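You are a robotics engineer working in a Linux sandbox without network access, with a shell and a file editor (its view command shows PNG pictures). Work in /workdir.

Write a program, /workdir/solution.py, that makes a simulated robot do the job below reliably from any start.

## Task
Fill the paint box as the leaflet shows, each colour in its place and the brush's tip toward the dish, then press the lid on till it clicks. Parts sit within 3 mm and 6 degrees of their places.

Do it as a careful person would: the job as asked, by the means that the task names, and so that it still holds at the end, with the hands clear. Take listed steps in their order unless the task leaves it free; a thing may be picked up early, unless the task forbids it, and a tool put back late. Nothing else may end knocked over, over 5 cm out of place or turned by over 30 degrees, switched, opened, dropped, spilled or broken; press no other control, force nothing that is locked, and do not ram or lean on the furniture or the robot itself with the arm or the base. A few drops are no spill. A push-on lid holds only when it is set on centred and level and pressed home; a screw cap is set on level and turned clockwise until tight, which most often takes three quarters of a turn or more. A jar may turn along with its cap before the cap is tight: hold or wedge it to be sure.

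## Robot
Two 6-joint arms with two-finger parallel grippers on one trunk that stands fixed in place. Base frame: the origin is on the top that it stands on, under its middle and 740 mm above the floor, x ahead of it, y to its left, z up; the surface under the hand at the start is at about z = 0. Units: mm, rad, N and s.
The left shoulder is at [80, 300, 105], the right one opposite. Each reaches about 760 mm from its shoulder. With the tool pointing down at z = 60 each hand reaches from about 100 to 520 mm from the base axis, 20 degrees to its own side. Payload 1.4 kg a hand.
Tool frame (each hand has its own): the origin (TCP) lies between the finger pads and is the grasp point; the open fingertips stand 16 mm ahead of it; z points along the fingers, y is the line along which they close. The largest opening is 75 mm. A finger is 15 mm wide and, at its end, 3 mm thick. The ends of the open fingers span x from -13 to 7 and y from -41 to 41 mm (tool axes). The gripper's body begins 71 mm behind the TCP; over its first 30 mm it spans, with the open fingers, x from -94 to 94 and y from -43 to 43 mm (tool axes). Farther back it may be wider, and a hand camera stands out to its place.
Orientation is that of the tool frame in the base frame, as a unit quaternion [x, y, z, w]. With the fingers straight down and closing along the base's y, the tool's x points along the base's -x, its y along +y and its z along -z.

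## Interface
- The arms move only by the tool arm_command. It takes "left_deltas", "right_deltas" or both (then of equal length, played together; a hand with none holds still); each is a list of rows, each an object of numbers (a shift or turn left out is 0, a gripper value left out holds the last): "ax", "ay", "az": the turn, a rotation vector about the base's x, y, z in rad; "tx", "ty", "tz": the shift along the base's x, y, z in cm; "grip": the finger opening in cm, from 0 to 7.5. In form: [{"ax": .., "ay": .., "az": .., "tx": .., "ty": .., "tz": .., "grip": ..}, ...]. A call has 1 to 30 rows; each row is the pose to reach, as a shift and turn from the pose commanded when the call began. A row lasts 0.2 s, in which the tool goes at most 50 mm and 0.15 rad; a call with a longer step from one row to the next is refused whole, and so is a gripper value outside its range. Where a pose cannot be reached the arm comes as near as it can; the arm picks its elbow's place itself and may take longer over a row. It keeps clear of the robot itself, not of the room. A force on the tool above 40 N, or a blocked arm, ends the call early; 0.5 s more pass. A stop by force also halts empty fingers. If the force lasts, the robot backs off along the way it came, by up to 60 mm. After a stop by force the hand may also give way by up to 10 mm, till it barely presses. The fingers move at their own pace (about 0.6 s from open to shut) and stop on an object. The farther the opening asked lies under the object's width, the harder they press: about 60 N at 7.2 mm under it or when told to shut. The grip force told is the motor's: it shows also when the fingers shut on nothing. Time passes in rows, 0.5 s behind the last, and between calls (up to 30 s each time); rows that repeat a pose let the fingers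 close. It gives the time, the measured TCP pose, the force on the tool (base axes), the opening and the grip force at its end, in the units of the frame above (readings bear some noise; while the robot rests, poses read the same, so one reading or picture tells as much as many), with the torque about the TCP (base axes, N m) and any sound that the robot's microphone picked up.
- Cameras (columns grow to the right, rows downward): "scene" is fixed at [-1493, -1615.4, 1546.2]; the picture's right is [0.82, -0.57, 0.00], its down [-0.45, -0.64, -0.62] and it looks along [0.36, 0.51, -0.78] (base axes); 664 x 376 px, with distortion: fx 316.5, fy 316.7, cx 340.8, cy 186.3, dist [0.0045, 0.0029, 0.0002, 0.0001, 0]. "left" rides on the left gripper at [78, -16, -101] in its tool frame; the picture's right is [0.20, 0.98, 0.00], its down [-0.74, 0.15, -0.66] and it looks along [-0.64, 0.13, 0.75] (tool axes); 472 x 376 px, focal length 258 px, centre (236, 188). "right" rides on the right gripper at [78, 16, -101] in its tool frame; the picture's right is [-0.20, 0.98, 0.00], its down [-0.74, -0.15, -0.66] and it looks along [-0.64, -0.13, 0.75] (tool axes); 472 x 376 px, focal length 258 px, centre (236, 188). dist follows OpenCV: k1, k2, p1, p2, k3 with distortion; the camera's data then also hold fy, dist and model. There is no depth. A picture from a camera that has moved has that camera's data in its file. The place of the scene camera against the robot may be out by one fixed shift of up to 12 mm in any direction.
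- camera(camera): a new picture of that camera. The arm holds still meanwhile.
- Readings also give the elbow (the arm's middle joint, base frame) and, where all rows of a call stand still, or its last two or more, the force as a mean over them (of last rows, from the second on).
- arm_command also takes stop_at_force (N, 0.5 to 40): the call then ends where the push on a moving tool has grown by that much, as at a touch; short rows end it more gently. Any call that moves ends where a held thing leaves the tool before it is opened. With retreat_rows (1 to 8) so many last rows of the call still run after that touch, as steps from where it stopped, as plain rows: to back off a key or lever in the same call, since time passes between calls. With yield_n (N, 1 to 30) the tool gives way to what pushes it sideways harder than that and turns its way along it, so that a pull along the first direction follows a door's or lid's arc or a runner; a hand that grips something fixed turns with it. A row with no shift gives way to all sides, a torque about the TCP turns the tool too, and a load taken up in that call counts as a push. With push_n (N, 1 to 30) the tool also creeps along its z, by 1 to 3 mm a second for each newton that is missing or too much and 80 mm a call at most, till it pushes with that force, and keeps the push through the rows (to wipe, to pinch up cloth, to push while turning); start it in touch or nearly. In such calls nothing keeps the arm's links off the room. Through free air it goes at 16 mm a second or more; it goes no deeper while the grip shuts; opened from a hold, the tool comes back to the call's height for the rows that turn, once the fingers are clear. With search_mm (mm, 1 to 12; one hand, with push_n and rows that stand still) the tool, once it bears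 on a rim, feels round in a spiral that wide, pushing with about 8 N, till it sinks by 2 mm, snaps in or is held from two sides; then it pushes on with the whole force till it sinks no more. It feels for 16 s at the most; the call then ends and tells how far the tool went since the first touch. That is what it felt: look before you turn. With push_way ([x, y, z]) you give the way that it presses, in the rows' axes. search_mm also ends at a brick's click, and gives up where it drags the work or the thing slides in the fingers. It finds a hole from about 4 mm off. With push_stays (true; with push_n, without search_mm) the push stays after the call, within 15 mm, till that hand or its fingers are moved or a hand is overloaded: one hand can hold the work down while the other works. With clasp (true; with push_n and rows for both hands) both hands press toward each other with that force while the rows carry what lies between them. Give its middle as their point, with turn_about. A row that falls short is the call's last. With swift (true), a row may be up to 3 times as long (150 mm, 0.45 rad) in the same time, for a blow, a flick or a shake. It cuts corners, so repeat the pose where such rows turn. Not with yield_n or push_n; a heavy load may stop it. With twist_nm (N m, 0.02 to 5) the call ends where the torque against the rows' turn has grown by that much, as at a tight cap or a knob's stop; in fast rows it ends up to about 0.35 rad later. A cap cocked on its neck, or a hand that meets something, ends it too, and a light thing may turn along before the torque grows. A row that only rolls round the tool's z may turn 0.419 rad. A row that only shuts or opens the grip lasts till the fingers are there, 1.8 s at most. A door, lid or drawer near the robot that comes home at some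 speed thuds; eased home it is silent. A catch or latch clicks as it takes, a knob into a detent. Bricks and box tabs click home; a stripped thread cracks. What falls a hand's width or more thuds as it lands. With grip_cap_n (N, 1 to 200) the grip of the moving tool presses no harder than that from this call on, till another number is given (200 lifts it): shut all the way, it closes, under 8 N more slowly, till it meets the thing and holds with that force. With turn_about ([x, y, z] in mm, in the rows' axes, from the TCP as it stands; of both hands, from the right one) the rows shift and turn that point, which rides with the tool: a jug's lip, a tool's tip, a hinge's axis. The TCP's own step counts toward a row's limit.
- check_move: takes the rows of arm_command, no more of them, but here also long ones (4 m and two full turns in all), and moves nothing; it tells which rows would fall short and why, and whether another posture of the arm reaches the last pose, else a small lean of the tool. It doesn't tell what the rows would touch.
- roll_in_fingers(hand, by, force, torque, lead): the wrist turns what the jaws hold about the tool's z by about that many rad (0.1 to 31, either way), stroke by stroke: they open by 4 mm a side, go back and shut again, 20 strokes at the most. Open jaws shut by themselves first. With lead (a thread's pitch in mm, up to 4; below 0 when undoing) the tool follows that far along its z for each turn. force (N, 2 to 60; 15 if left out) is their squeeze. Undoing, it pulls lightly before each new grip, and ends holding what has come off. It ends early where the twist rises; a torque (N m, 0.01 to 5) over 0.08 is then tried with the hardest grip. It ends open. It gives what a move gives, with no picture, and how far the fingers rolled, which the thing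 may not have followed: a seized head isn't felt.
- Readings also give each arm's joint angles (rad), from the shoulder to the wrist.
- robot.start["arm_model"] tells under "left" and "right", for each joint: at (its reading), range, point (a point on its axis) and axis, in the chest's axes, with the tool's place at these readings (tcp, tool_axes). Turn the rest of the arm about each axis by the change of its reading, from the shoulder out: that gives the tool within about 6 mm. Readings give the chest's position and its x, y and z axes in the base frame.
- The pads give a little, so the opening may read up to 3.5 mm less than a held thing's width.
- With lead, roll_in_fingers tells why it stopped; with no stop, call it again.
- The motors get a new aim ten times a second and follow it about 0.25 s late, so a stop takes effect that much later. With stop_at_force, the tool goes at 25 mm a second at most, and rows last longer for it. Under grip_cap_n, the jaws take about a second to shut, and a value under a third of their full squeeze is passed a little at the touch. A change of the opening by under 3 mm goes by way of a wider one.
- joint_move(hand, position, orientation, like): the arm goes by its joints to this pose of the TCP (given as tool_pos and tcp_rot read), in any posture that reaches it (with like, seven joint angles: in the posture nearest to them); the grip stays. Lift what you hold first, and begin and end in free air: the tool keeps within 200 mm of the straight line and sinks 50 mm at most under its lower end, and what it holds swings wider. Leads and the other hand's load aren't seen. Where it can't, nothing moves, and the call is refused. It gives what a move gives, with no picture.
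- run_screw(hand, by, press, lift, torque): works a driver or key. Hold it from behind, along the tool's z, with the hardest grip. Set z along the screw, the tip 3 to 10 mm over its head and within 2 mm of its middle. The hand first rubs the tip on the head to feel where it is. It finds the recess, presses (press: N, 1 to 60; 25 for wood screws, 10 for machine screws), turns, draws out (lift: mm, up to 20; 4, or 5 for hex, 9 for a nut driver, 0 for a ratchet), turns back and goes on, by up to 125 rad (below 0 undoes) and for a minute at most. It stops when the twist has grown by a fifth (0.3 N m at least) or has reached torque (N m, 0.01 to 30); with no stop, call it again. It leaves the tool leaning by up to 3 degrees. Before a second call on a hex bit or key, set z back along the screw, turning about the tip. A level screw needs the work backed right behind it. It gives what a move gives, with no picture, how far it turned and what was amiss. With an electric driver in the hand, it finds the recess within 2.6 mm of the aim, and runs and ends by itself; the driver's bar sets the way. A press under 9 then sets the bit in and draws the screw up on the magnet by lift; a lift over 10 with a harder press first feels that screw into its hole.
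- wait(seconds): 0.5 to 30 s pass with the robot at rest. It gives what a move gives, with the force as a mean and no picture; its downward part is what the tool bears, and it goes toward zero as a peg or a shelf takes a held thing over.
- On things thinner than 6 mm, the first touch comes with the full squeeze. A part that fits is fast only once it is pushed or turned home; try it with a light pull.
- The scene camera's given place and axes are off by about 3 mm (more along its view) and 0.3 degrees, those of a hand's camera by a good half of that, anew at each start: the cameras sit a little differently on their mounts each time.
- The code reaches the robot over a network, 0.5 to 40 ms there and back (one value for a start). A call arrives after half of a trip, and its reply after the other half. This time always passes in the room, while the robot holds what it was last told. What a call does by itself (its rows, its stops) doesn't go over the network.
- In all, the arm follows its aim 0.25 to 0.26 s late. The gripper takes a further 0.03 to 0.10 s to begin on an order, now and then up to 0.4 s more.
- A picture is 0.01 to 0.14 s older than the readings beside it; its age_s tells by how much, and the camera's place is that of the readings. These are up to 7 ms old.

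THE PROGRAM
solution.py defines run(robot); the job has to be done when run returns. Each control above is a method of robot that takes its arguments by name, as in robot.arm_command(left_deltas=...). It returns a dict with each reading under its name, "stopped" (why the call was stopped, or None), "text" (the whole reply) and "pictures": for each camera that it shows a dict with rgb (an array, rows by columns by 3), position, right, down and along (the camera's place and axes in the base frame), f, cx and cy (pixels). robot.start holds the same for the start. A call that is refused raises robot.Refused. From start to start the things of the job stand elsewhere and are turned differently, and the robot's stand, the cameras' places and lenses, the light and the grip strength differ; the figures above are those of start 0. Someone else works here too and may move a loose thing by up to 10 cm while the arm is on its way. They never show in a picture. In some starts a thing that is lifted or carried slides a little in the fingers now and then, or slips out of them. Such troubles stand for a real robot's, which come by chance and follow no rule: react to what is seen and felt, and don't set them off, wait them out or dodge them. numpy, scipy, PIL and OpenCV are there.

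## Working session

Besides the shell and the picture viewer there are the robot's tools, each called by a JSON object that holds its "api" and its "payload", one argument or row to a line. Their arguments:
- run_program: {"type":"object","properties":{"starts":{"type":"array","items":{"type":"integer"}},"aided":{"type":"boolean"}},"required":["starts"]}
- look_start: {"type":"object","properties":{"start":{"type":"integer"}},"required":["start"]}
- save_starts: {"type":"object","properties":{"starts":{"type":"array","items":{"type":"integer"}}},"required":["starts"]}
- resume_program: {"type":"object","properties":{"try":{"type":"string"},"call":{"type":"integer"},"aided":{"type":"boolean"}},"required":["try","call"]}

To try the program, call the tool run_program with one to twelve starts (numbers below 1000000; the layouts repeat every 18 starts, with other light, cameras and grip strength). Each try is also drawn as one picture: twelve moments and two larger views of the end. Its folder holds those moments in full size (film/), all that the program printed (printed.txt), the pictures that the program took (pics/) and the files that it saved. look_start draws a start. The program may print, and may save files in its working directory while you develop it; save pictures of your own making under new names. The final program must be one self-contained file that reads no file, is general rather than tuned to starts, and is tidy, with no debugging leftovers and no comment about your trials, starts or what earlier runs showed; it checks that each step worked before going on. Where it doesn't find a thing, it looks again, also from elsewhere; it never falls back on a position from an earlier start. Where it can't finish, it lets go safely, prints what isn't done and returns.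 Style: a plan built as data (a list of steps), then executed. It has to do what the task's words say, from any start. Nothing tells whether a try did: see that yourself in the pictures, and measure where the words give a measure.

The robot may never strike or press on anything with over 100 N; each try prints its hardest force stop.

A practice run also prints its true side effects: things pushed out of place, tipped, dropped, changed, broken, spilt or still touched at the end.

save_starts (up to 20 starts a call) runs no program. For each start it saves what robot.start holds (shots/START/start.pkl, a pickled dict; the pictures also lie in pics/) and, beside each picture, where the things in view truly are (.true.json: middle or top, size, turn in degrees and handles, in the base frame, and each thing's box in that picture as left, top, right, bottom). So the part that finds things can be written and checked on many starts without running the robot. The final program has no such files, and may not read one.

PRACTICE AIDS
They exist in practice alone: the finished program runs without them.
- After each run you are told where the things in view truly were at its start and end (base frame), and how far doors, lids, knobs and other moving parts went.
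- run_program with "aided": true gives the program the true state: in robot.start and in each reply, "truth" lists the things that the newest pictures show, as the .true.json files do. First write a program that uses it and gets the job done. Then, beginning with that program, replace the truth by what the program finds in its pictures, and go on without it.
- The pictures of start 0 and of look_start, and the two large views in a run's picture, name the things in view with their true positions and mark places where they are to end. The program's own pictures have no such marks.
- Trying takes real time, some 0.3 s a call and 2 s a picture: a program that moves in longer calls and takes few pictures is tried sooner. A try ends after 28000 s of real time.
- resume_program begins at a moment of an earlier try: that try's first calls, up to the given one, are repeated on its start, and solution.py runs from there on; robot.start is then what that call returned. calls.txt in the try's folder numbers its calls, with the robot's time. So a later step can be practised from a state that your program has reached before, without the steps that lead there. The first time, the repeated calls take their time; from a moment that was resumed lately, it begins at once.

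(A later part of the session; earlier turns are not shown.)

View /tmp/a.png

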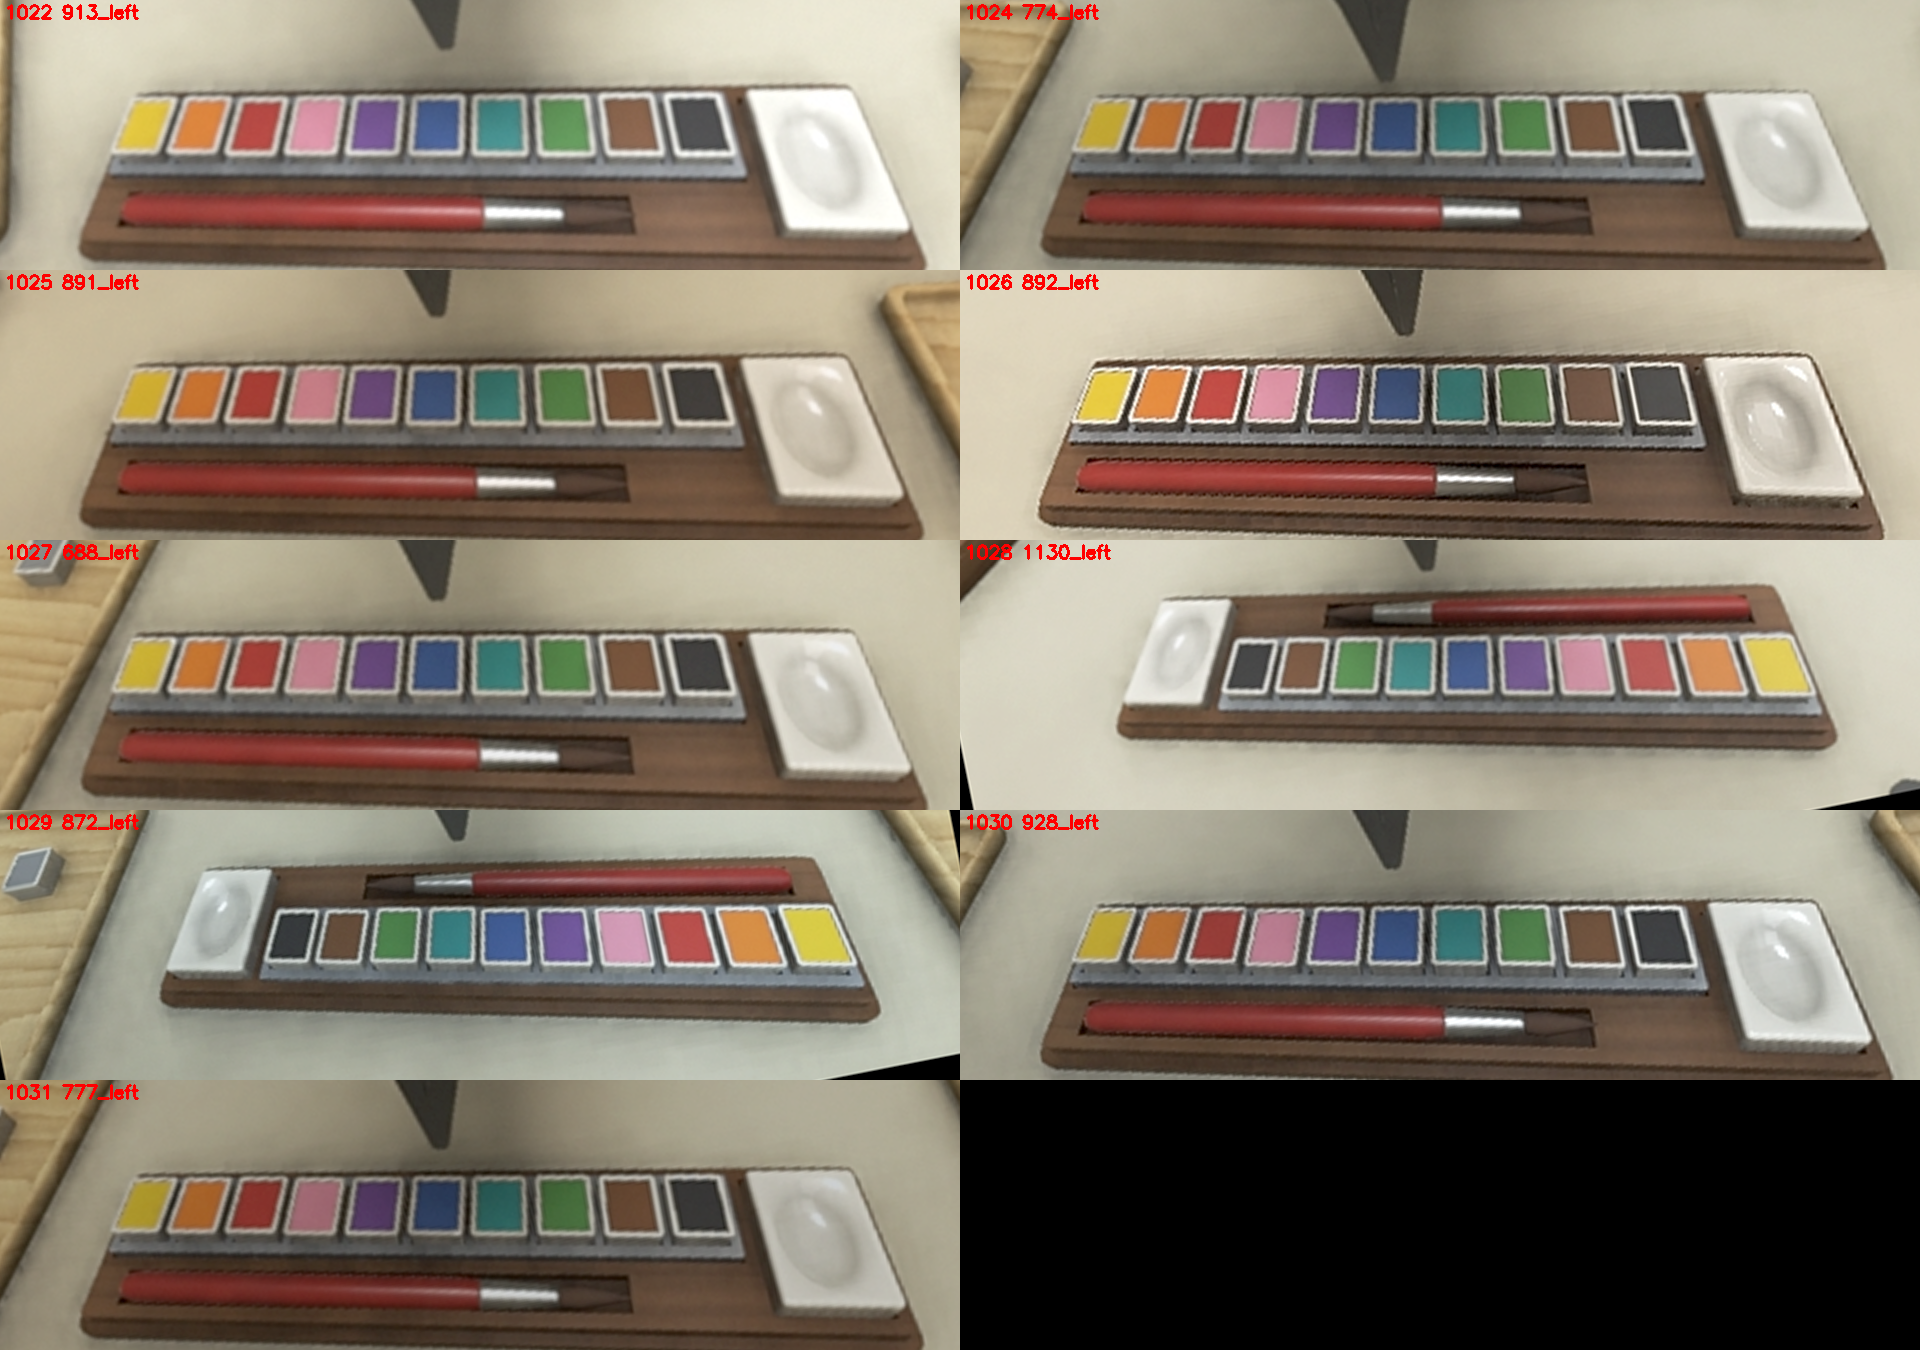

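```bash
cd /workdir && cat src/h_job.py src/i_plan.py
```

```text
# ---------------------------------------------------------------- the skills

# Postures from which a hand camera looks down on the table, and more of them for what these do not show.
LOOKOUTS = [(turn, -0.1, 1.9, 1.25, 0.7, 1.8) for turn in (-1.3, -0.85, -0.4, 0.05, 0.5)] \
    + [(turn, -0.5, 2.1, 1.45, 0.7, 1.3) for turn in (0.0, -0.8)] \
    + [(turn, -0.1, 1.9, 1.3, 2.44, -1.5) for turn in (0.6, -0.1)]
MORE_LOOKOUTS = [(turn, -0.3, 1.95, 1.45, 1.57, roll)
                 for turn in (-1.5, -0.9, -0.3, 0.3, 0.9) for roll in (-1.9, 0, 1.9)] \
    + [(turn, 0.2, 1.5, 1.45, 1.57, 0) for turn in (-1.2, -0.6, 0, 0.6, 1.1)]
CROSSWISE = np.pi / 2, -np.pi / 2
TRIES = 25
DITHERS = 0, 0.8, -0.8, 0  # shifts of the aim along the line of sight, in which the eye is least sure


class Worker:
    def __init__(self, robot):
        belief = Belief()
        self.robot, self.world = robot, World(belief)
        self.arms = left, right = Arm(robot, belief, "left"), Arm(robot, belief, "right")
        left.other, right.other = right, left
        self.planner = Planner(self.world, self.arms)
        self.things, self.box, self.done = self.world.things, self.world.things["box"], set()
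        self.home = None  # where the box was found
        self.carriage = None  # the latest one that was begun
        self.misses = Counter()  # how often the fingers have shut past a thing
        self.allowances = defaultdict(lambda: 0 * Z)  # corrections of the aim, from where a part came to lie

    @property
    def laden(self):
        """The arm that holds something, if any."""
        return next((arm for arm in self.arms if arm.load), None)

    @property
    def clicked(self):
        return any(arm.clicked for arm in self.arms)

    # ---- getting about

    def travel(self, arm, goal, opening=None):
        """Takes the arm to a posture in free air, with the other arm out of the way."""
        if not arm.other.parked:
            arm.other.move(self.planner.way(arm.other, PARK), rest=0)
        arm.move(self.planner.way(arm, np.array(arm.reached(goal))), opening)

    def rise(self, arm):
        """Lifts the hand straight up, clear of all that lies on the table."""
        T = arm.tool.pose()
        missing = HOVER + 7 - (T @ TIP)[2, 3]
        if missing > 8:
            heights = np.linspace(0, missing, 4)[1:]
            arm.move([arm.reached(self.planner.hover(arm, T, height)) for height in heights], pace=8)

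    # ---- looking

    def snap(self, arm):
        return View(self.robot.camera(camera=arm.side)["pictures"][arm.side], arm)

    def look(self, arm):
        return self.world.take_in(self.snap(arm))

    def confirm(self, arm, thing):
        """Looks, and makes sure that the thing, or something in it, is about where it was, and so is the load."""
        view, load = self.snap(arm), arm.load
        held = load and load.T
        seen = self.world.take_in(view)
        if not any(other.within(thing) for other in seen):
            self.spot(thing, view)
            raise Setback(f"the {thing.name} is not where it was")
        if load and load not in seen and self.world.match(view, load):
            arm.grasp = replace(arm.grasp, exact=False)
        if load and (not arm.grasp.exact or abs(offset(held, load.T)[4]) * load.kind.size[0] > 12):
            raise Setback(f"the {load.name} has slid in the fingers")

    def spot(self, thing, view):
        """Searches a picture for a thing that has been moved."""
        before = thing.pose()
        if self.world.rediscover(thing, view) and thing is self.box:
            self.home = thing.pose() @ inverse(before) @ self.home if before[:2, 3].any() else thing.pose()
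        return thing.known

    def survey(self):
        for arm in self.arms:
            self.world.sight_fingers(View(self.robot.start["pictures"][arm.side], arm))
        views = []
        for arm in self.arms[::-1]:
            for lookout in LOOKOUTS:
                self.travel(arm, lookout, 0 if arm.gap > 5 else None)
                views.append(self.snap(arm))
            self.world.sight_fingers(views[-len(LOOKOUTS)])
        now = [(arm.q, arm.linkage.play) for arm in self.arms]
        self.world.calibrate(views)
        for thing in self.things.values():
            if thing.kind is not REST:
                self.world.discover(thing, views)
        for arm, joints in zip(self.arms, now):
            arm.place(*joints)
        self.home = self.box.pose()

    def search(self, thing):
        """Looks for a thing from one lookout after another, first around the place where it last was."""
        cells = grid(*(np.arange(*ends, 20) for ends in AREA.T), [10])
        chances = np.exp(-(norm(cells - thing.pose()[:3, 3]) / 90) ** 2) * thing.pose()[:2, 3].any() + 1e-3
        lookouts = [(arm, q, arm.would_see(q, cells)) for arm in self.arms for q in np.array(LOOKOUTS + MORE_LOOKOUTS)
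                    if self.planner.room_at(arm, q) > 5]
        for _ in range(min(len(lookouts), 24)):
            arm, q, sight = lookouts.pop(np.argmax([chances @ sight for _, _, sight in lookouts]))
            if arm.can_work(q):
                self.travel(arm, q, 0 if arm.gap > 5 and not arm.load else None)
                view = self.snap(arm)
                self.world.take_in(view)
                if self.spot(thing, view):
                    return
                chances *= 1 - 0.7 * sight
        raise Defeat(f"the {thing.name} is nowhere to be seen")

    # ---- taking and leaving

    def seize(self, thing, carriage):
        arm, grasp = carriage.arm, carriage.grasp

        def over(height):
            return arm.reached(self.planner.hover(arm, thing.pose() @ grasp.T, height))

        self.carriage = carriage
        self.travel(arm, over(HOVER), carriage.opening)
        self.confirm(arm, thing)
        risk, opening = self.planner.opening(arm, thing, grasp)
        if risk + self.planner.strain(arm, thing.pose() @ grasp.T, opening) > 1.3 * carriage.cost + 2:
            raise Setback(f"there is too little room beside the {thing.name}")
        top = thing.kind.size[2] - HOLDS[thing.kind][1]
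        arm.move([over(top + 9)], opening if abs(opening - arm.gap) > 1 else None, pace=12)
        self.confirm(arm, thing)
        if top > 6:
            arm.move([over(top + 4)], pace=6)
        arm.trim(TIP, raised(thing.pose() @ grasp.T @ TIP, top + 3), across=0.8, height=1.5)
        self.straddle(arm, thing, grasp)
        arm.grip(grasp.width - 6)
        if not grasp.width - 4.5 < arm.gap < grasp.span + 1.5:
            self.misses[thing] += arm.gap < grasp.width
            arm.grip(max(opening, arm.gap + 5))
            thing.loosen(thing.play(1.5))
            raise Setback(f"the {thing.name} is not between the fingers")
        for other in self.arms:
            other.clicked = False
        self.take_over(arm, thing, grasp)

    def straddle(self, arm, thing, grasp):
        """Lowers the open fingers to both sides of the thing. If one lands on something, narrower ones may pass it."""
        deeper = 1.2 * min(self.misses[thing], 2)
        for _ in range(2):
            goal = thing.pose() @ grasp.T @ TIP
            arm.trim(TIP, raised(goal, -deeper), across=0.8, height=0.7)
            if arm.bearing > TOUCH:
                arm.grip(grasp.span + 2)
                arm.trim(TIP, raised(goal, -deeper), across=0.8, height=0.7)
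            self.look(arm)
            miss = (arm.tool.pose() @ TIP - thing.pose() @ grasp.T @ TIP)[:3, 3]
            if max(miss[2], norm(miss[:2]) / 2) < 1.8 + 0.3 * len(self.planner.failures):
                return
        raise Setback(f"the fingers do not get down beside the {thing.name}")

    @staticmethod
    def take_over(arm, thing, grasp):
        """The shut fingers centre the thing and turn its sides flat to them."""
        thing.attach(arm.tool)
        squared = np.array([0, 1, 0, 1, 0, 1] if abs(grasp.T[1, 1]) > 0.7 else [1, 0, 0, 0, 1, 1])
        thing.T = nudged(inverse(grasp.T), offset(inverse(grasp.T), thing.T) * (1 - squared))
        thing.loosen((0.3, 0.3, 0.2, 0.01, 0.01, 0.01), keep=1 - squared)
        arm.load, arm.grasp = thing, grasp

    def release(self, arm):
        """Opens the fingers, eased off first so that they drag nothing along."""
        thing = arm.load
        arm.lower(-0.7)
        thing.attach(None)
        arm.grip(max(arm.gap, arm.grasp.width) + HOLDS[thing.kind][2])
        arm.load = arm.grasp = None
        self.rise(arm)

    def leave(self, arm):
        """Lets go of a load that stands on the table."""
        thing = arm.load
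        self.release(arm)
        self.world.lay(thing, *thing.T[:2, 3], yaw_of(thing.T), askew=False)
        self.confirm(arm, thing)

    def set_aside(self, arm, targets):
        """Leaves the load on the bare table, where it is easy to bring to one of the targets from."""
        thing = arm.load
        spot = self.planner.relay(thing, Carriage(arm, arm.grasp, 0, [], 0), targets)
        self.travel(arm, self.planner.hover(arm, spot @ arm.grasp.T))
        self.look(arm)
        arm.glide(raised(spot @ arm.grasp.T, 3), pace=10)
        arm.lower(5)
        self.leave(arm)

    def make_reachable(self, step):
        """Slides the box a little if the part's place in it is hard to reach."""
        carriage = self.planner.slide(self.box, self.home, self.things[step.part], step.seats(self.things))
        if carriage:
            self.seize(self.box, carriage)
            try:
                carriage.arm.glide(raised(carriage.stops[1] @ inverse(self.box.T), 1), pace=4)
            finally:
                self.leave(carriage.arm)

    def recover(self):
        """After a setback: notes what has left the fingers, and lifts the hands."""
        for arm in self.arms:
            arm.play([arm.idle()] * 3)
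            if arm.load and arm.gap < arm.grasp.width - 4.5:
                arm.load.attach(None)
                arm.load.known, arm.load, arm.grasp = False, None, None
            with suppress(Setback):
                self.rise(arm)

    # ---- fitting a part

    def lift_of(self, step):
        """How far the part's highest corner stands over its seat, or infinity if the part is elsewhere."""
        part = self.things[step.part]
        corners = ring(*np.divide(part.kind.size[:2], 2), 0, np.inf)
        for seat in step.seats(self.things):
            shifts = carry(inverse(seat) @ part.pose(), corners) - corners
            if part.known and norm(shifts[:, :2]).max() < 2.5:
                return shifts[:, 2].max()
        return np.inf

    def line_up(self, arm, rim):
        """Brings the load to just over the pose rim(), by eye."""
        part, turn = arm.load, 0.3 / arm.load.kind.size[0]
        for slack in (1, 1, 1.5, 2, 2):
            arm.trim(part.T, rim(), above=3.4, across=0.22, height=0.8, turn=turn)
            self.look(arm)
            change, steps = arm.aim(part.T, rim())
            miss = steps[:, 3:] @ change[3:] / slack
            if norm(miss[:2]) < 0.35 and abs(miss[5]) < 1.5 * turn:
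                break

    def approach(self, arm, over):
        """Brings the load close over its place, which over(height) gives, and sights the box on the way."""
        def posture(height, aside=0):
            return self.planner.hover(arm, over(0) @ inverse(arm.load.T) @ pose(Y * aside * arm.sign), height)

        def room(aside):
            return -np.inf if posture(28, aside) is None else min(self.planner.room_at(arm, posture(28, aside)), 10)

        covering = arm.load.kind is LID  # it hides what is under it, so the box is sighted from beside
        aside = max((55, -70, 40, -55), key=room) if covering else 0
        self.travel(arm, posture(HOVER, aside))
        self.confirm(arm, self.box)
        arm.move([arm.reached(posture(28 if covering else 20, aside))], pace=15)
        self.confirm(arm, self.box)
        if covering:
            arm.move([arm.reached(posture(28))], pace=10)
        arm.glide(arm.poised(over(0) @ inverse(arm.load.T), 14), pace=5)
        arm.trim(arm.load.T, over(13), across=0.7, turn=0.02)

    def insert(self, arm, step, target):
        """Lowers the load into its place. A small part that lands on the rim is lifted and aimed anew."""
        part, holder = arm.load, self.things[step.holder]
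        target = min(step.seats(self.things), key=lambda seat: norm(offset(seat, target)[3:]))
        seat, heights = inverse(holder.pose()) @ target, []

        def over(height):
            return holder.pose() @ pose(Z * height + self.allowances[step]) @ seat

        def height():
            return (inverse(over(0)) @ part.pose())[2, 3]

        self.approach(arm, over)
        for dither in DITHERS if part.kind in SMALL else DITHERS[:1]:
            if heights:
                arm.lower(height() - step.depth - 2)
            shift = pose(dither * arm.tool.pose()[:3, 0] * (1, 1, 0))
            self.line_up(arm, lambda: shift @ over(step.depth - 1.2))
            arm.lower(height() + 1.5)
            arm.tool.loosen((0.2, 0.2, 0.1, 0.001, 0.001, 0.002))
            self.box.loosen((0.4, 0.4, 0, 0, 0, 0.003))
            part.loosen((0.1, 0.1, 0.1, 0.005, 0.01, 0.005))
            self.look(arm)
            heights.append(height())
            if self.clicked or heights[-1] < max(1.1 + 0.45 * len(heights), min(max(heights), step.depth) - 2):
                return
        if heights[-1] > step.depth + step.proud / 2:
            arm.grasp = replace(arm.grasp, exact=part.kind is LID)
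            raise Setback(f"the {part.name} does not go into its place")

    def inspect(self, arm, step):
        """Looks at a part from where the hand is and from the sides. If it lies in its seat, it is the holder's."""
        part, holder = self.things[step.part], self.things[step.holder]
        part.assume(holder, flat(*step.seat), part.play(1.5))
        seen = part in self.look(arm)
        for side in self.planner.above(arm, part.pose(), CROSSWISE, 60):
            self.travel(arm, side)
            seen = part in self.look(arm)
            if seen and self.lift_of(step) < step.proud:
                break
        if not (self.clicked or seen and self.lift_of(step) < step.proud):
            downhill = part.T[:3, 2] * part.kind.size + step.seat - part.T[:3, 3]
            self.allowances[step] = self.allowances[step] / 2 + 0.6 * unit(downhill * (1, 1, 0))
            part.attach(None)
            part.known = seen
            raise Setback(f"the {part.name} does not lie flat in its place")
        part.assume(holder, flat(*part.T[:2, 3], step.seat[2], yaw_of(part.T)), part.play(0.3))

    def over_box(self, T, yaws, height):
        """Takes a hand, shut, to that height over a pose on the box."""
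        for arm in sorted(self.arms, key=lambda arm: abs(norm(T[:2, 3] - arm.chain.points[0, :2]) - 260)):
            for posture in self.planner.above(arm, T, yaws, height):
                self.travel(arm, posture, 0)
                self.confirm(arm, self.box)
                return arm
        raise Setback("no arm reaches over the box")

    def uncover(self):
        """Takes the lid away from the box, if it is there."""
        lid = self.things["lid"]
        if lid.known and lid.pose()[2, 3] > 5 and not self.laden:
            if carriage := self.planner.cheapest(self.planner.pickups(lid, 30.0)):
                self.seize(lid, carriage)
                self.rise(carriage.arm)
        if self.laden:
            self.set_aside(self.laden, [])

    def bring(self, step):
        """Gets the part into a hand that can set it into its place. Gives that arm and the pose to set it to."""
        part = self.things[step.part]
        for _ in range(4):
            if arm := self.laden:
                hold = Carriage(arm, arm.grasp, 0, [], 2 * self.planner.wariness(arm, arm.grasp))
                endings = self.planner.onward(part, [hold], step.seats(self.things))
                if arm.load is part and arm.grasp.exact and (carriage := self.planner.cheapest(endings, 2 * DETOUR)):
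                    return arm, carriage.stops[0]
            else:
                self.carriage = None
                self.make_reachable(step)
                if not (carriage := self.planner.fetch(part, step.seats(self.things))):
                    part.known = False
                    raise Setback(f"the {part.name} or its place is out of reach")
                arm = carriage.arm
                self.seize(part, carriage)
                self.rise(arm)
                if len(carriage.stops) > 1:
                    return arm, carriage.stops[1]
            self.set_aside(arm, step.seats(self.things))
        raise Setback(f"no hand gets a good hold of the {part.name}")

    # ---- the plan's skills: each is one try, which ends in a Setback unless its result is seen or heard

    def put_in(self, step):
        part, rail = self.things[step.part], self.things["rail"]
        if not self.laden and self.lift_of(step) < 1.5:
            arm = self.over_box(part.pose(), (0, np.pi), HOVER)
        else:
            arm, target = self.bring(step)
            self.insert(arm, step, target)
            self.release(arm)
            self.box.loosen((2, 2, 0, 0, 0, 0.02))
            rail.loosen(rail.play(0.2))
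        self.inspect(arm, step)

    def review(self, step):
        """Takes a close look at the box. What was put in but is no longer in place is to be done again."""
        self.uncover()
        arm = self.over_box(self.things[step.part].pose(), CROSSWISE, 80)
        seen = self.look(arm)
        for earlier in [earlier for earlier in PLAN if earlier in self.done and earlier.holder]:
            if not any(thing.within(self.things[earlier.part]) for thing in seen):
                self.done.remove(earlier)
                self.inspect(arm, earlier)
                self.done.add(earlier)

    def press_home(self, step):
        lid = self.things[step.part]
        arm = self.over_box(lid.pose(), np.arange(4) * np.pi / 2, HOVER + 10)
        arm.glide(raised(arm.tool.pose(), lid.pose()[2, 3] + LID.size[2] + 2 - (arm.tool.pose() @ TIP)[2, 3]), pace=6)
        arm.press(12 if self.clicked else 33)
        self.box.loosen((2, 2, 0, 0, 0, 0.02))
        self.rise(arm)
        if not self.clicked:
            raise Setback("the lid has not clicked")

    # ---- working through a plan

    def carry_out(self, plan):
        self.survey()
        setbacks = Counter()
        while step := next((step for step in plan if step not in self.done), None):
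            try:
                for thing in (self.box, self.things[step.part]):
                    if not thing.known:
                        self.search(thing)
                step.skill(self, step)
                self.done.add(step)
                self.planner.failures.clear()
                self.carriage = None
            except Setback as setback:
                self.planner.failures.append(self.carriage)
                setbacks[step] += 1
                if setbacks[step] == TRIES:
                    raise Defeat(setback) from setback
                if setbacks[step] % 3 == 0 and not self.clicked:
                    self.done -= set(plan[plan.index(step) - step.back:plan.index(step)])
                self.recover()

    def withdraw(self):
        """Sets down what is still held and takes the hands away."""
        self.recover()
        for arm in sorted(self.arms, key=lambda arm: not arm.load):
            with suppress(Setback):
                if arm.load:
                    self.set_aside(arm, [])
            with suppress(Setback):
                self.travel(arm, PARK)
# ---------------------------------------------------------------- the plan


@dataclass(frozen=True, eq=False)
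class Step:
    skill: callable
    part: str
    holder: str = None
    seat: tuple = None  # where the part ends, in the holder's frame
    depth: float = None  # how far it sinks into the holder
    proud: float = 2.2  # with a corner this far over its seat, it is not in
    back: int = 0  # how many steps before it are done anew when it keeps failing

    def seats(self, things):
        """The poses in which the part is in its place."""
        turns = np.arange(0, 6, things[self.part].kind.period)
        return [things[self.holder].pose() @ flat(*self.seat, turn) for turn in turns]


# As the leaflet shows them, from the far end of the rail to the end by the dish.
ORDER = "yellow", "orange", "red", "pink", "purple", "blue", "teal", "green", "brown", "black"

PLAN = [
    Step(Worker.review, "box"),
    Step(Worker.put_in, "rail", "box", (-17.55, 7.5, 6.8), 5.2),
    *(Step(Worker.put_in, paint, "rail", (x, 0, 3.0), 5.0) for paint, x in zip(ORDER, SLOTS)),
    Step(Worker.put_in, "brush", "box", (-28.6, -15.4, 6.6), 4.2, proud=4.0),
    Step(Worker.put_in, "dish", "box", (98.85, 0, 6.6), 4.2),
    Step(Worker.review, "box"),
    Step(Worker.put_in, "lid", "box", (0, 0, 7.0), 4.0, back=1),
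    Step(Worker.press_home, "lid", back=2),
]


def run(robot):
    worker = Worker(robot)
    try:
        worker.carry_out(PLAN)
    except (Defeat, Setback) as reason:
        left = [f"{step.skill.__name__.replace('_', ' ')} {step.part}" for step in PLAN if step not in worker.done]
        print(f"Stopped, as {reason}. Not done: {', '.join(left)}.")
    else:
        print("The paint box is filled and its lid has clicked shut.")
    finally:
        worker.withdraw()
```

```bash
cd /workdir && cat dev/rec.py; echo ------; cat dev/full.py; echo ------; cat dev/short.py; echo ------; cat dev/hard.py; echo -----; cat dev/tsurvey.py; echo ----; cat dev/replay.py; ls runs/038_start1023 | head; head -20 runs/038_start1023/calls.txt | cut -c1-300
```

```text
# ---- dev recorder
import sys, pickle, time, traceback
LOG = []
TRUTH = {}
TRUE = {'leaflet':'paint box leaflet','lid':'paint box lid','box':'paint box','rail':'pan rail','brush':'paint brush','dish':'mixing dish',**{p:p+' paint pan' for p in PAINTS}}
np.set_printoptions(precision=2, suppress=True, linewidth=200)
NOTES = open('notes.txt', 'w')
def note(*a):
    print(len(LOG), *[np.round(x, 2) if isinstance(x, float) else x for x in a], file=NOTES, flush=True)
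def tpose(n):
    t = TRUTH[TRUE[n]]; return flat(*t['centre'][:2], t['foot_top_z'][0], np.radians(t['yaw']))
def trel(n, m):
    if TRUE[n] not in TRUTH or TRUE[m] not in TRUTH: return None
    T = inverse(tpose(m)) @ tpose(n); t = TRUTH[TRUE[n]]
    return np.r_[T[:3, 3], np.degrees(wrap(yaw_of(T), np.pi)), t['tilt'], t['foot_top_z'][1]].round(1)
class Rec:
    def __init__(s, r):
        s.r = r; s.start = r.start; s.Refused = r.Refused
    def __getattr__(s, name):
        def f(**kw):
            try: o = getattr(s.r, name)(**kw)
            except s.Refused as e: note('REFUSED', name, e); raise
            for t in o.get('truth') or []: TRUTH[t['name']] = t
            fr = sys._getframe(1); who = []
            while fr and fr.f_code.co_name != 'carry_out':
                if len(fr.f_code.co_name) > 2 and fr.f_code.co_name not in ('play', 'put_in', 'bring'): who.append(fr.f_code.co_name)
                fr = fr.f_back
            LOG.append(dict(name=name, kw=kw, o=o, who='<'.join(who[:3])))
            if name == 'arm_command':
                ex = [l for l in o['text'].split('\n') if not l.startswith(('left_', 'right_', 'chest', 'clock', 'left joints', 'right joints', 'stops so far', 'head'))]
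                if ex or o['stopped']: note('REPLY', o['stopped'], ex)
            return o
        return f
def recorded(body):
    def run(robot):
        t0 = time.process_time()
        try: body(Rec(robot))
        except Exception: traceback.print_exc(); note(traceback.format_exc())
        print('calls', len(LOG), 'pics', sum(l['name'] == 'camera' for l in LOG), 'cpu', round(time.process_time() - t0))
        pickle.dump(dict(log=LOG, start=robot.start), open('log.pkl', 'wb'))
    return run
def spy(w):
    seen = {}; cur = {}
    def wrapm(o, name, after=None, before=None):
        g = getattr(o, name)
        def f(*a, **k):
            if before: before(*a)
            r = None
            try: r = g(*a, **k); return r
            finally:
                if after: after(r, *a)
        setattr(o, name, f)
    def state(r, arm):
        e = [l for l in LOG if l['name'] == 'camera'][-1]
        e['state'] = dict(side=arm.side, gap=arm.gap, mount=arm.camera.T, cam=arm.camera.pose(), need=[cur['step'].part] if cur else [], load=arm.load and arm.load.name, seen=dict(seen), poses={t.name: t.pose() for t in w.world.others()})
    def rel():
        st = cur['step']; t = w.things[st.part]
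        return six(min((offset(s, t.pose()) for s in st.seats(w.things)), key=lambda o: abs(o[5]))).round(1)
    def kit(): return ''.join({True: n[0].upper(), False: n[0], None: '-'}[seen.get(n)] for n in ('box', 'rail', cur['step'].part))
    def looked(r, arm):
        state(r, arm)
        if cur.pop('down', 0): note('  down', kit(), rel(), 'F', arm.reply[arm.side + '_wrist_force'][2], trel(cur['step'].part, 'box'))
    wrapm(w.world, 'follow', lambda r, v, t: seen.__setitem__(t.name, None if r is None else False))
    wrapm(w, 'snap', state, lambda arm: seen.clear())
    wrapm(w.world, 'take_in', lambda r, v: (seen.update({t.name: True for t in r or []}), looked(r, v.hand)))
    wrapm(w, 'search', lambda r, t: note('search', t.name, t.known, t.pose()[:3, 3].round(), TRUTH.get(TRUE[t.name], {}).get('centre')), lambda t: note('searching', t.name))
    wrapm(w, 'seize', None, lambda t, c: note('pick', t.name, c.arm.side, 'direct' if len(c.stops) > 1 else 'RELAY', 'cost', round(c.cost, 1), 'grasp', round(c.grasp.cost, 1), c.grasp.width, c.opening, t.pose()[:3, 3].round()))
    wrapm(w, 'line_up', lambda r, arm, rim: (note('  aimed', kit(), rel()), cur.__setitem__('down', 1)))
    wrapm(w, 'inspect', lambda r, arm, st: note('  inspected', kit(), cur.pop('rel', None), trel(st.part, 'box')))
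    wrapm(w, 'lift_of', lambda r, st: st is cur.get('step') and cur.__setitem__('rel', (round(float(r), 1), rel())))
    wrapm(w, 'set_aside', lambda r, arm, *a: note('aside', w.things[cur['step'].part].pose()[:3, 3].round()))
    return cur
def six(v): return np.r_[v[:3], np.degrees(v[3:])]
------
_Worker = Worker
def Worker(robot):
    w = _Worker(robot); cur = spy(w); cur['step'] = PLAN[0]; survey = w.survey; recover = w.recover; inspect = w.inspect
    def s(): survey(); note('missing', [n for n in w.things if not w.things[n].known])
    def r():
        e = sys.exc_info()[1]
        if e: note('SETBACK', e)
        recover()
    def i(arm, st): cur['step'] = st; inspect(arm, st)
    w.survey = s; w.recover = r; w.inspect = i
    class Done(set):
        def add(s, st):
            set.add(s, st); n = next((x for x in PLAN if x not in s and x.seat), None)
            if n: cur['step'] = n
            if st.skill.__name__ == 'review':
                E = {x.part: trel(x.part, 'box') for x in s if x.seat}
                top = dict(rail=14, brush=15, dish=18)
                bad = {n: e for n, e in E.items() if e is not None and (abs(e[5] - top.get(n, 20)) > 1.1 or n in ORDER and abs(e[0] + 17.5 - SLOTS[ORDER.index(n)]) > 2.5)}
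                note('REVIEWED', bad)
    w.done = Done()
    return w
import sys
run = recorded(run)
------
PLAN[:] = PLAN[:3]
------
# only the pan nearest to a stand: take it and set it aside
def body(robot):
    w = Worker(robot); w.survey(); P = w.planner
    b = w.box.pose()[:2, 3]; t = w.things[min((norm(b - p), n) for p, n in (((194, 157), 'yellow'), ((234, 186), 'blue'), ((199, 104), 'teal')))[1]]
    st = next(s for s in PLAN if s.part == t.name)
    def tru(): x = TRUTH.get(TRUE[t.name]); return x and (x['centre'], x['yaw'], x['tilt'])
    for _ in range(10):
        c = None
        try:
            if not t.known: w.search(t)
            c = P.fetch(t, st.seats(w.things))
            if not c: t.known = False; raise Setback('out of reach')
            R = c.grasp.T[:3, :3]
            note('HARD', t.name, c.arm.side, round(c.cost, 1), c.grasp.width, np.degrees([-np.arcsin(R[2, 0]), np.arcsin(R[2, 1]), wrap(np.arctan2(R[1, 1], R[0, 1]), np.pi / 2)]).round(), round(c.grasp.cost, 1))
            w.seize(t, c); note('HARD  held', tru()); w.rise(c.arm); w.set_aside(c.arm, st.seats(w.things)); note('HARD  done', tru()); break
        except Setback as e:
            note('HARD  !', e, tru()); P.failures.append(c); w.recover()
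            if w.laden: w.set_aside(w.laden, []); break
run = recorded(body)
-----
import sys;sys.path.insert(0,'/workdir/dev')
from lib import *
D=runs();LAY=pickle.load(open('/workdir/dev/lay.pkl','rb'))
def one(s):
    d=D[s];t0=time.time();B,W,H,S,G=replay(d,['over']);out=[]
    for v in S: W.sight_fingers(v)
    G=list(G);V=[v for e,v in G];W.calibrate(V);T=dict(LAY[s%18]);T.update({tname(t):t for e,v in G for t in e['truth']})
    M={}
    mer=W.merit
    def f(t,*a): m=mer(t,*a);M[t.name].append(round(float(m),2));return m
    W.merit=f
    for n,t in W.things.items(): M[n]=[1] if n=='leaflet' else [];n=='rest' or W.discover(t,V)
    del W.things['rest']
    txt=str(getattr(W,'dbg','')[:2]);E=[]
    P=np.array([(t.T[:2,3],T[TRUE[n]]['centre'][:2]) for n,t in W.things.items() if t.known and t.kind is not TRAY and TRUE[n] in T])
    A=cv2.estimateAffinePartial2D(P[:,0].copy(),P[:,1].copy(),ransacReprojThreshold=12)[0];txt+=f' scale {norm(A[0,:2]):.3f}'
    for t in W.things.values(): t.T=flat(*(A@np.r_[t.T[:2,3],1]),t.T[2,3],yaw_of(t.T)+A[1,0])
    for n,t in W.things.items():
        if TRUE[n] not in T: continue
        if not t.known: txt+=f' MISS {n} {T[TRUE[n]]["centre"][:2]} {M[n]}';continue
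        k=TRUE[n] if t.kind is not TRAY else 'paint pan tray'+'R'*int(t.T[1,3]<150)
        P=tpose(T[k]);e=norm(P[:3,3]-t.T[:3,3]);a=wrap(yaw_of(P)-yaw_of(t.T),t.kind.period);E.append(e)
        m=np.sort(M[n])[::-1]
        if e>8 or abs(a)>.12: txt+=f' BAD {n} {e:.0f} {a:.2f} {m}'
        elif m[0]<.15 or n!='leaflet' and len(m)>1 and m[1]>.6*m[0]: txt+=f' weak {n} {m[:2]}'
    print(s,len(V),f'{time.time()-t0:.0f}s med {np.median(E):.1f}',txt,flush=True)
pmap(one,[int(a) for a in sys.argv[1:]] or list(D))
----
# replay.py RUN [last call]: runs the run's own solution.py (with the spy) on its logged replies
import sys,os,pickle
run=sys.argv[1];os.chdir("/workdir/runs/"+run)
d=pickle.load(open('log.pkl','rb'))
src=open('solution.py').read()
if '_Worker' not in src: src=src.replace('run = recorded(run)',open('/workdir/dev/full.py').read())
os.chdir("/tmp")
class R:
    start=d['start'];it=iter(d['log'])
    class Refused(Exception): pass
    def __getattr__(s,n):
        def f(**kw):
            e=next(s.it);assert e['name']==n,(e['name'],n);return e['o']
        return f
if os.environ.get("PATCH"): src+="\n"+open(os.environ["PATCH"]).read()
import types
m=types.ModuleType('sol');sys.modules['sol']=m;exec(compile(src,'sol','exec'),m.__dict__);m.run(R())
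calls.txt
film
film.png
pics
printed.txt
solution.py
1 0.1 s check_move
2 3.0 s arm_command
3 3.1 s check_move
4 10.2 s arm_command
5 10.9 s arm_command
6 11.0 s camera
7 11.0 s check_move
8 13.3 s arm_command
9 13.4 s camera
10 13.4 s check_move
11 15.7 s arm_command
12 15.8 s camera
13 15.8 s check_move
14 18.1 s arm_command
15 18.2 s camera
16 18.2 s check_move
17 20.6 s arm_command
18 20.6 s camera
19 20.6 s check_move
20 22.9 s arm_command
```

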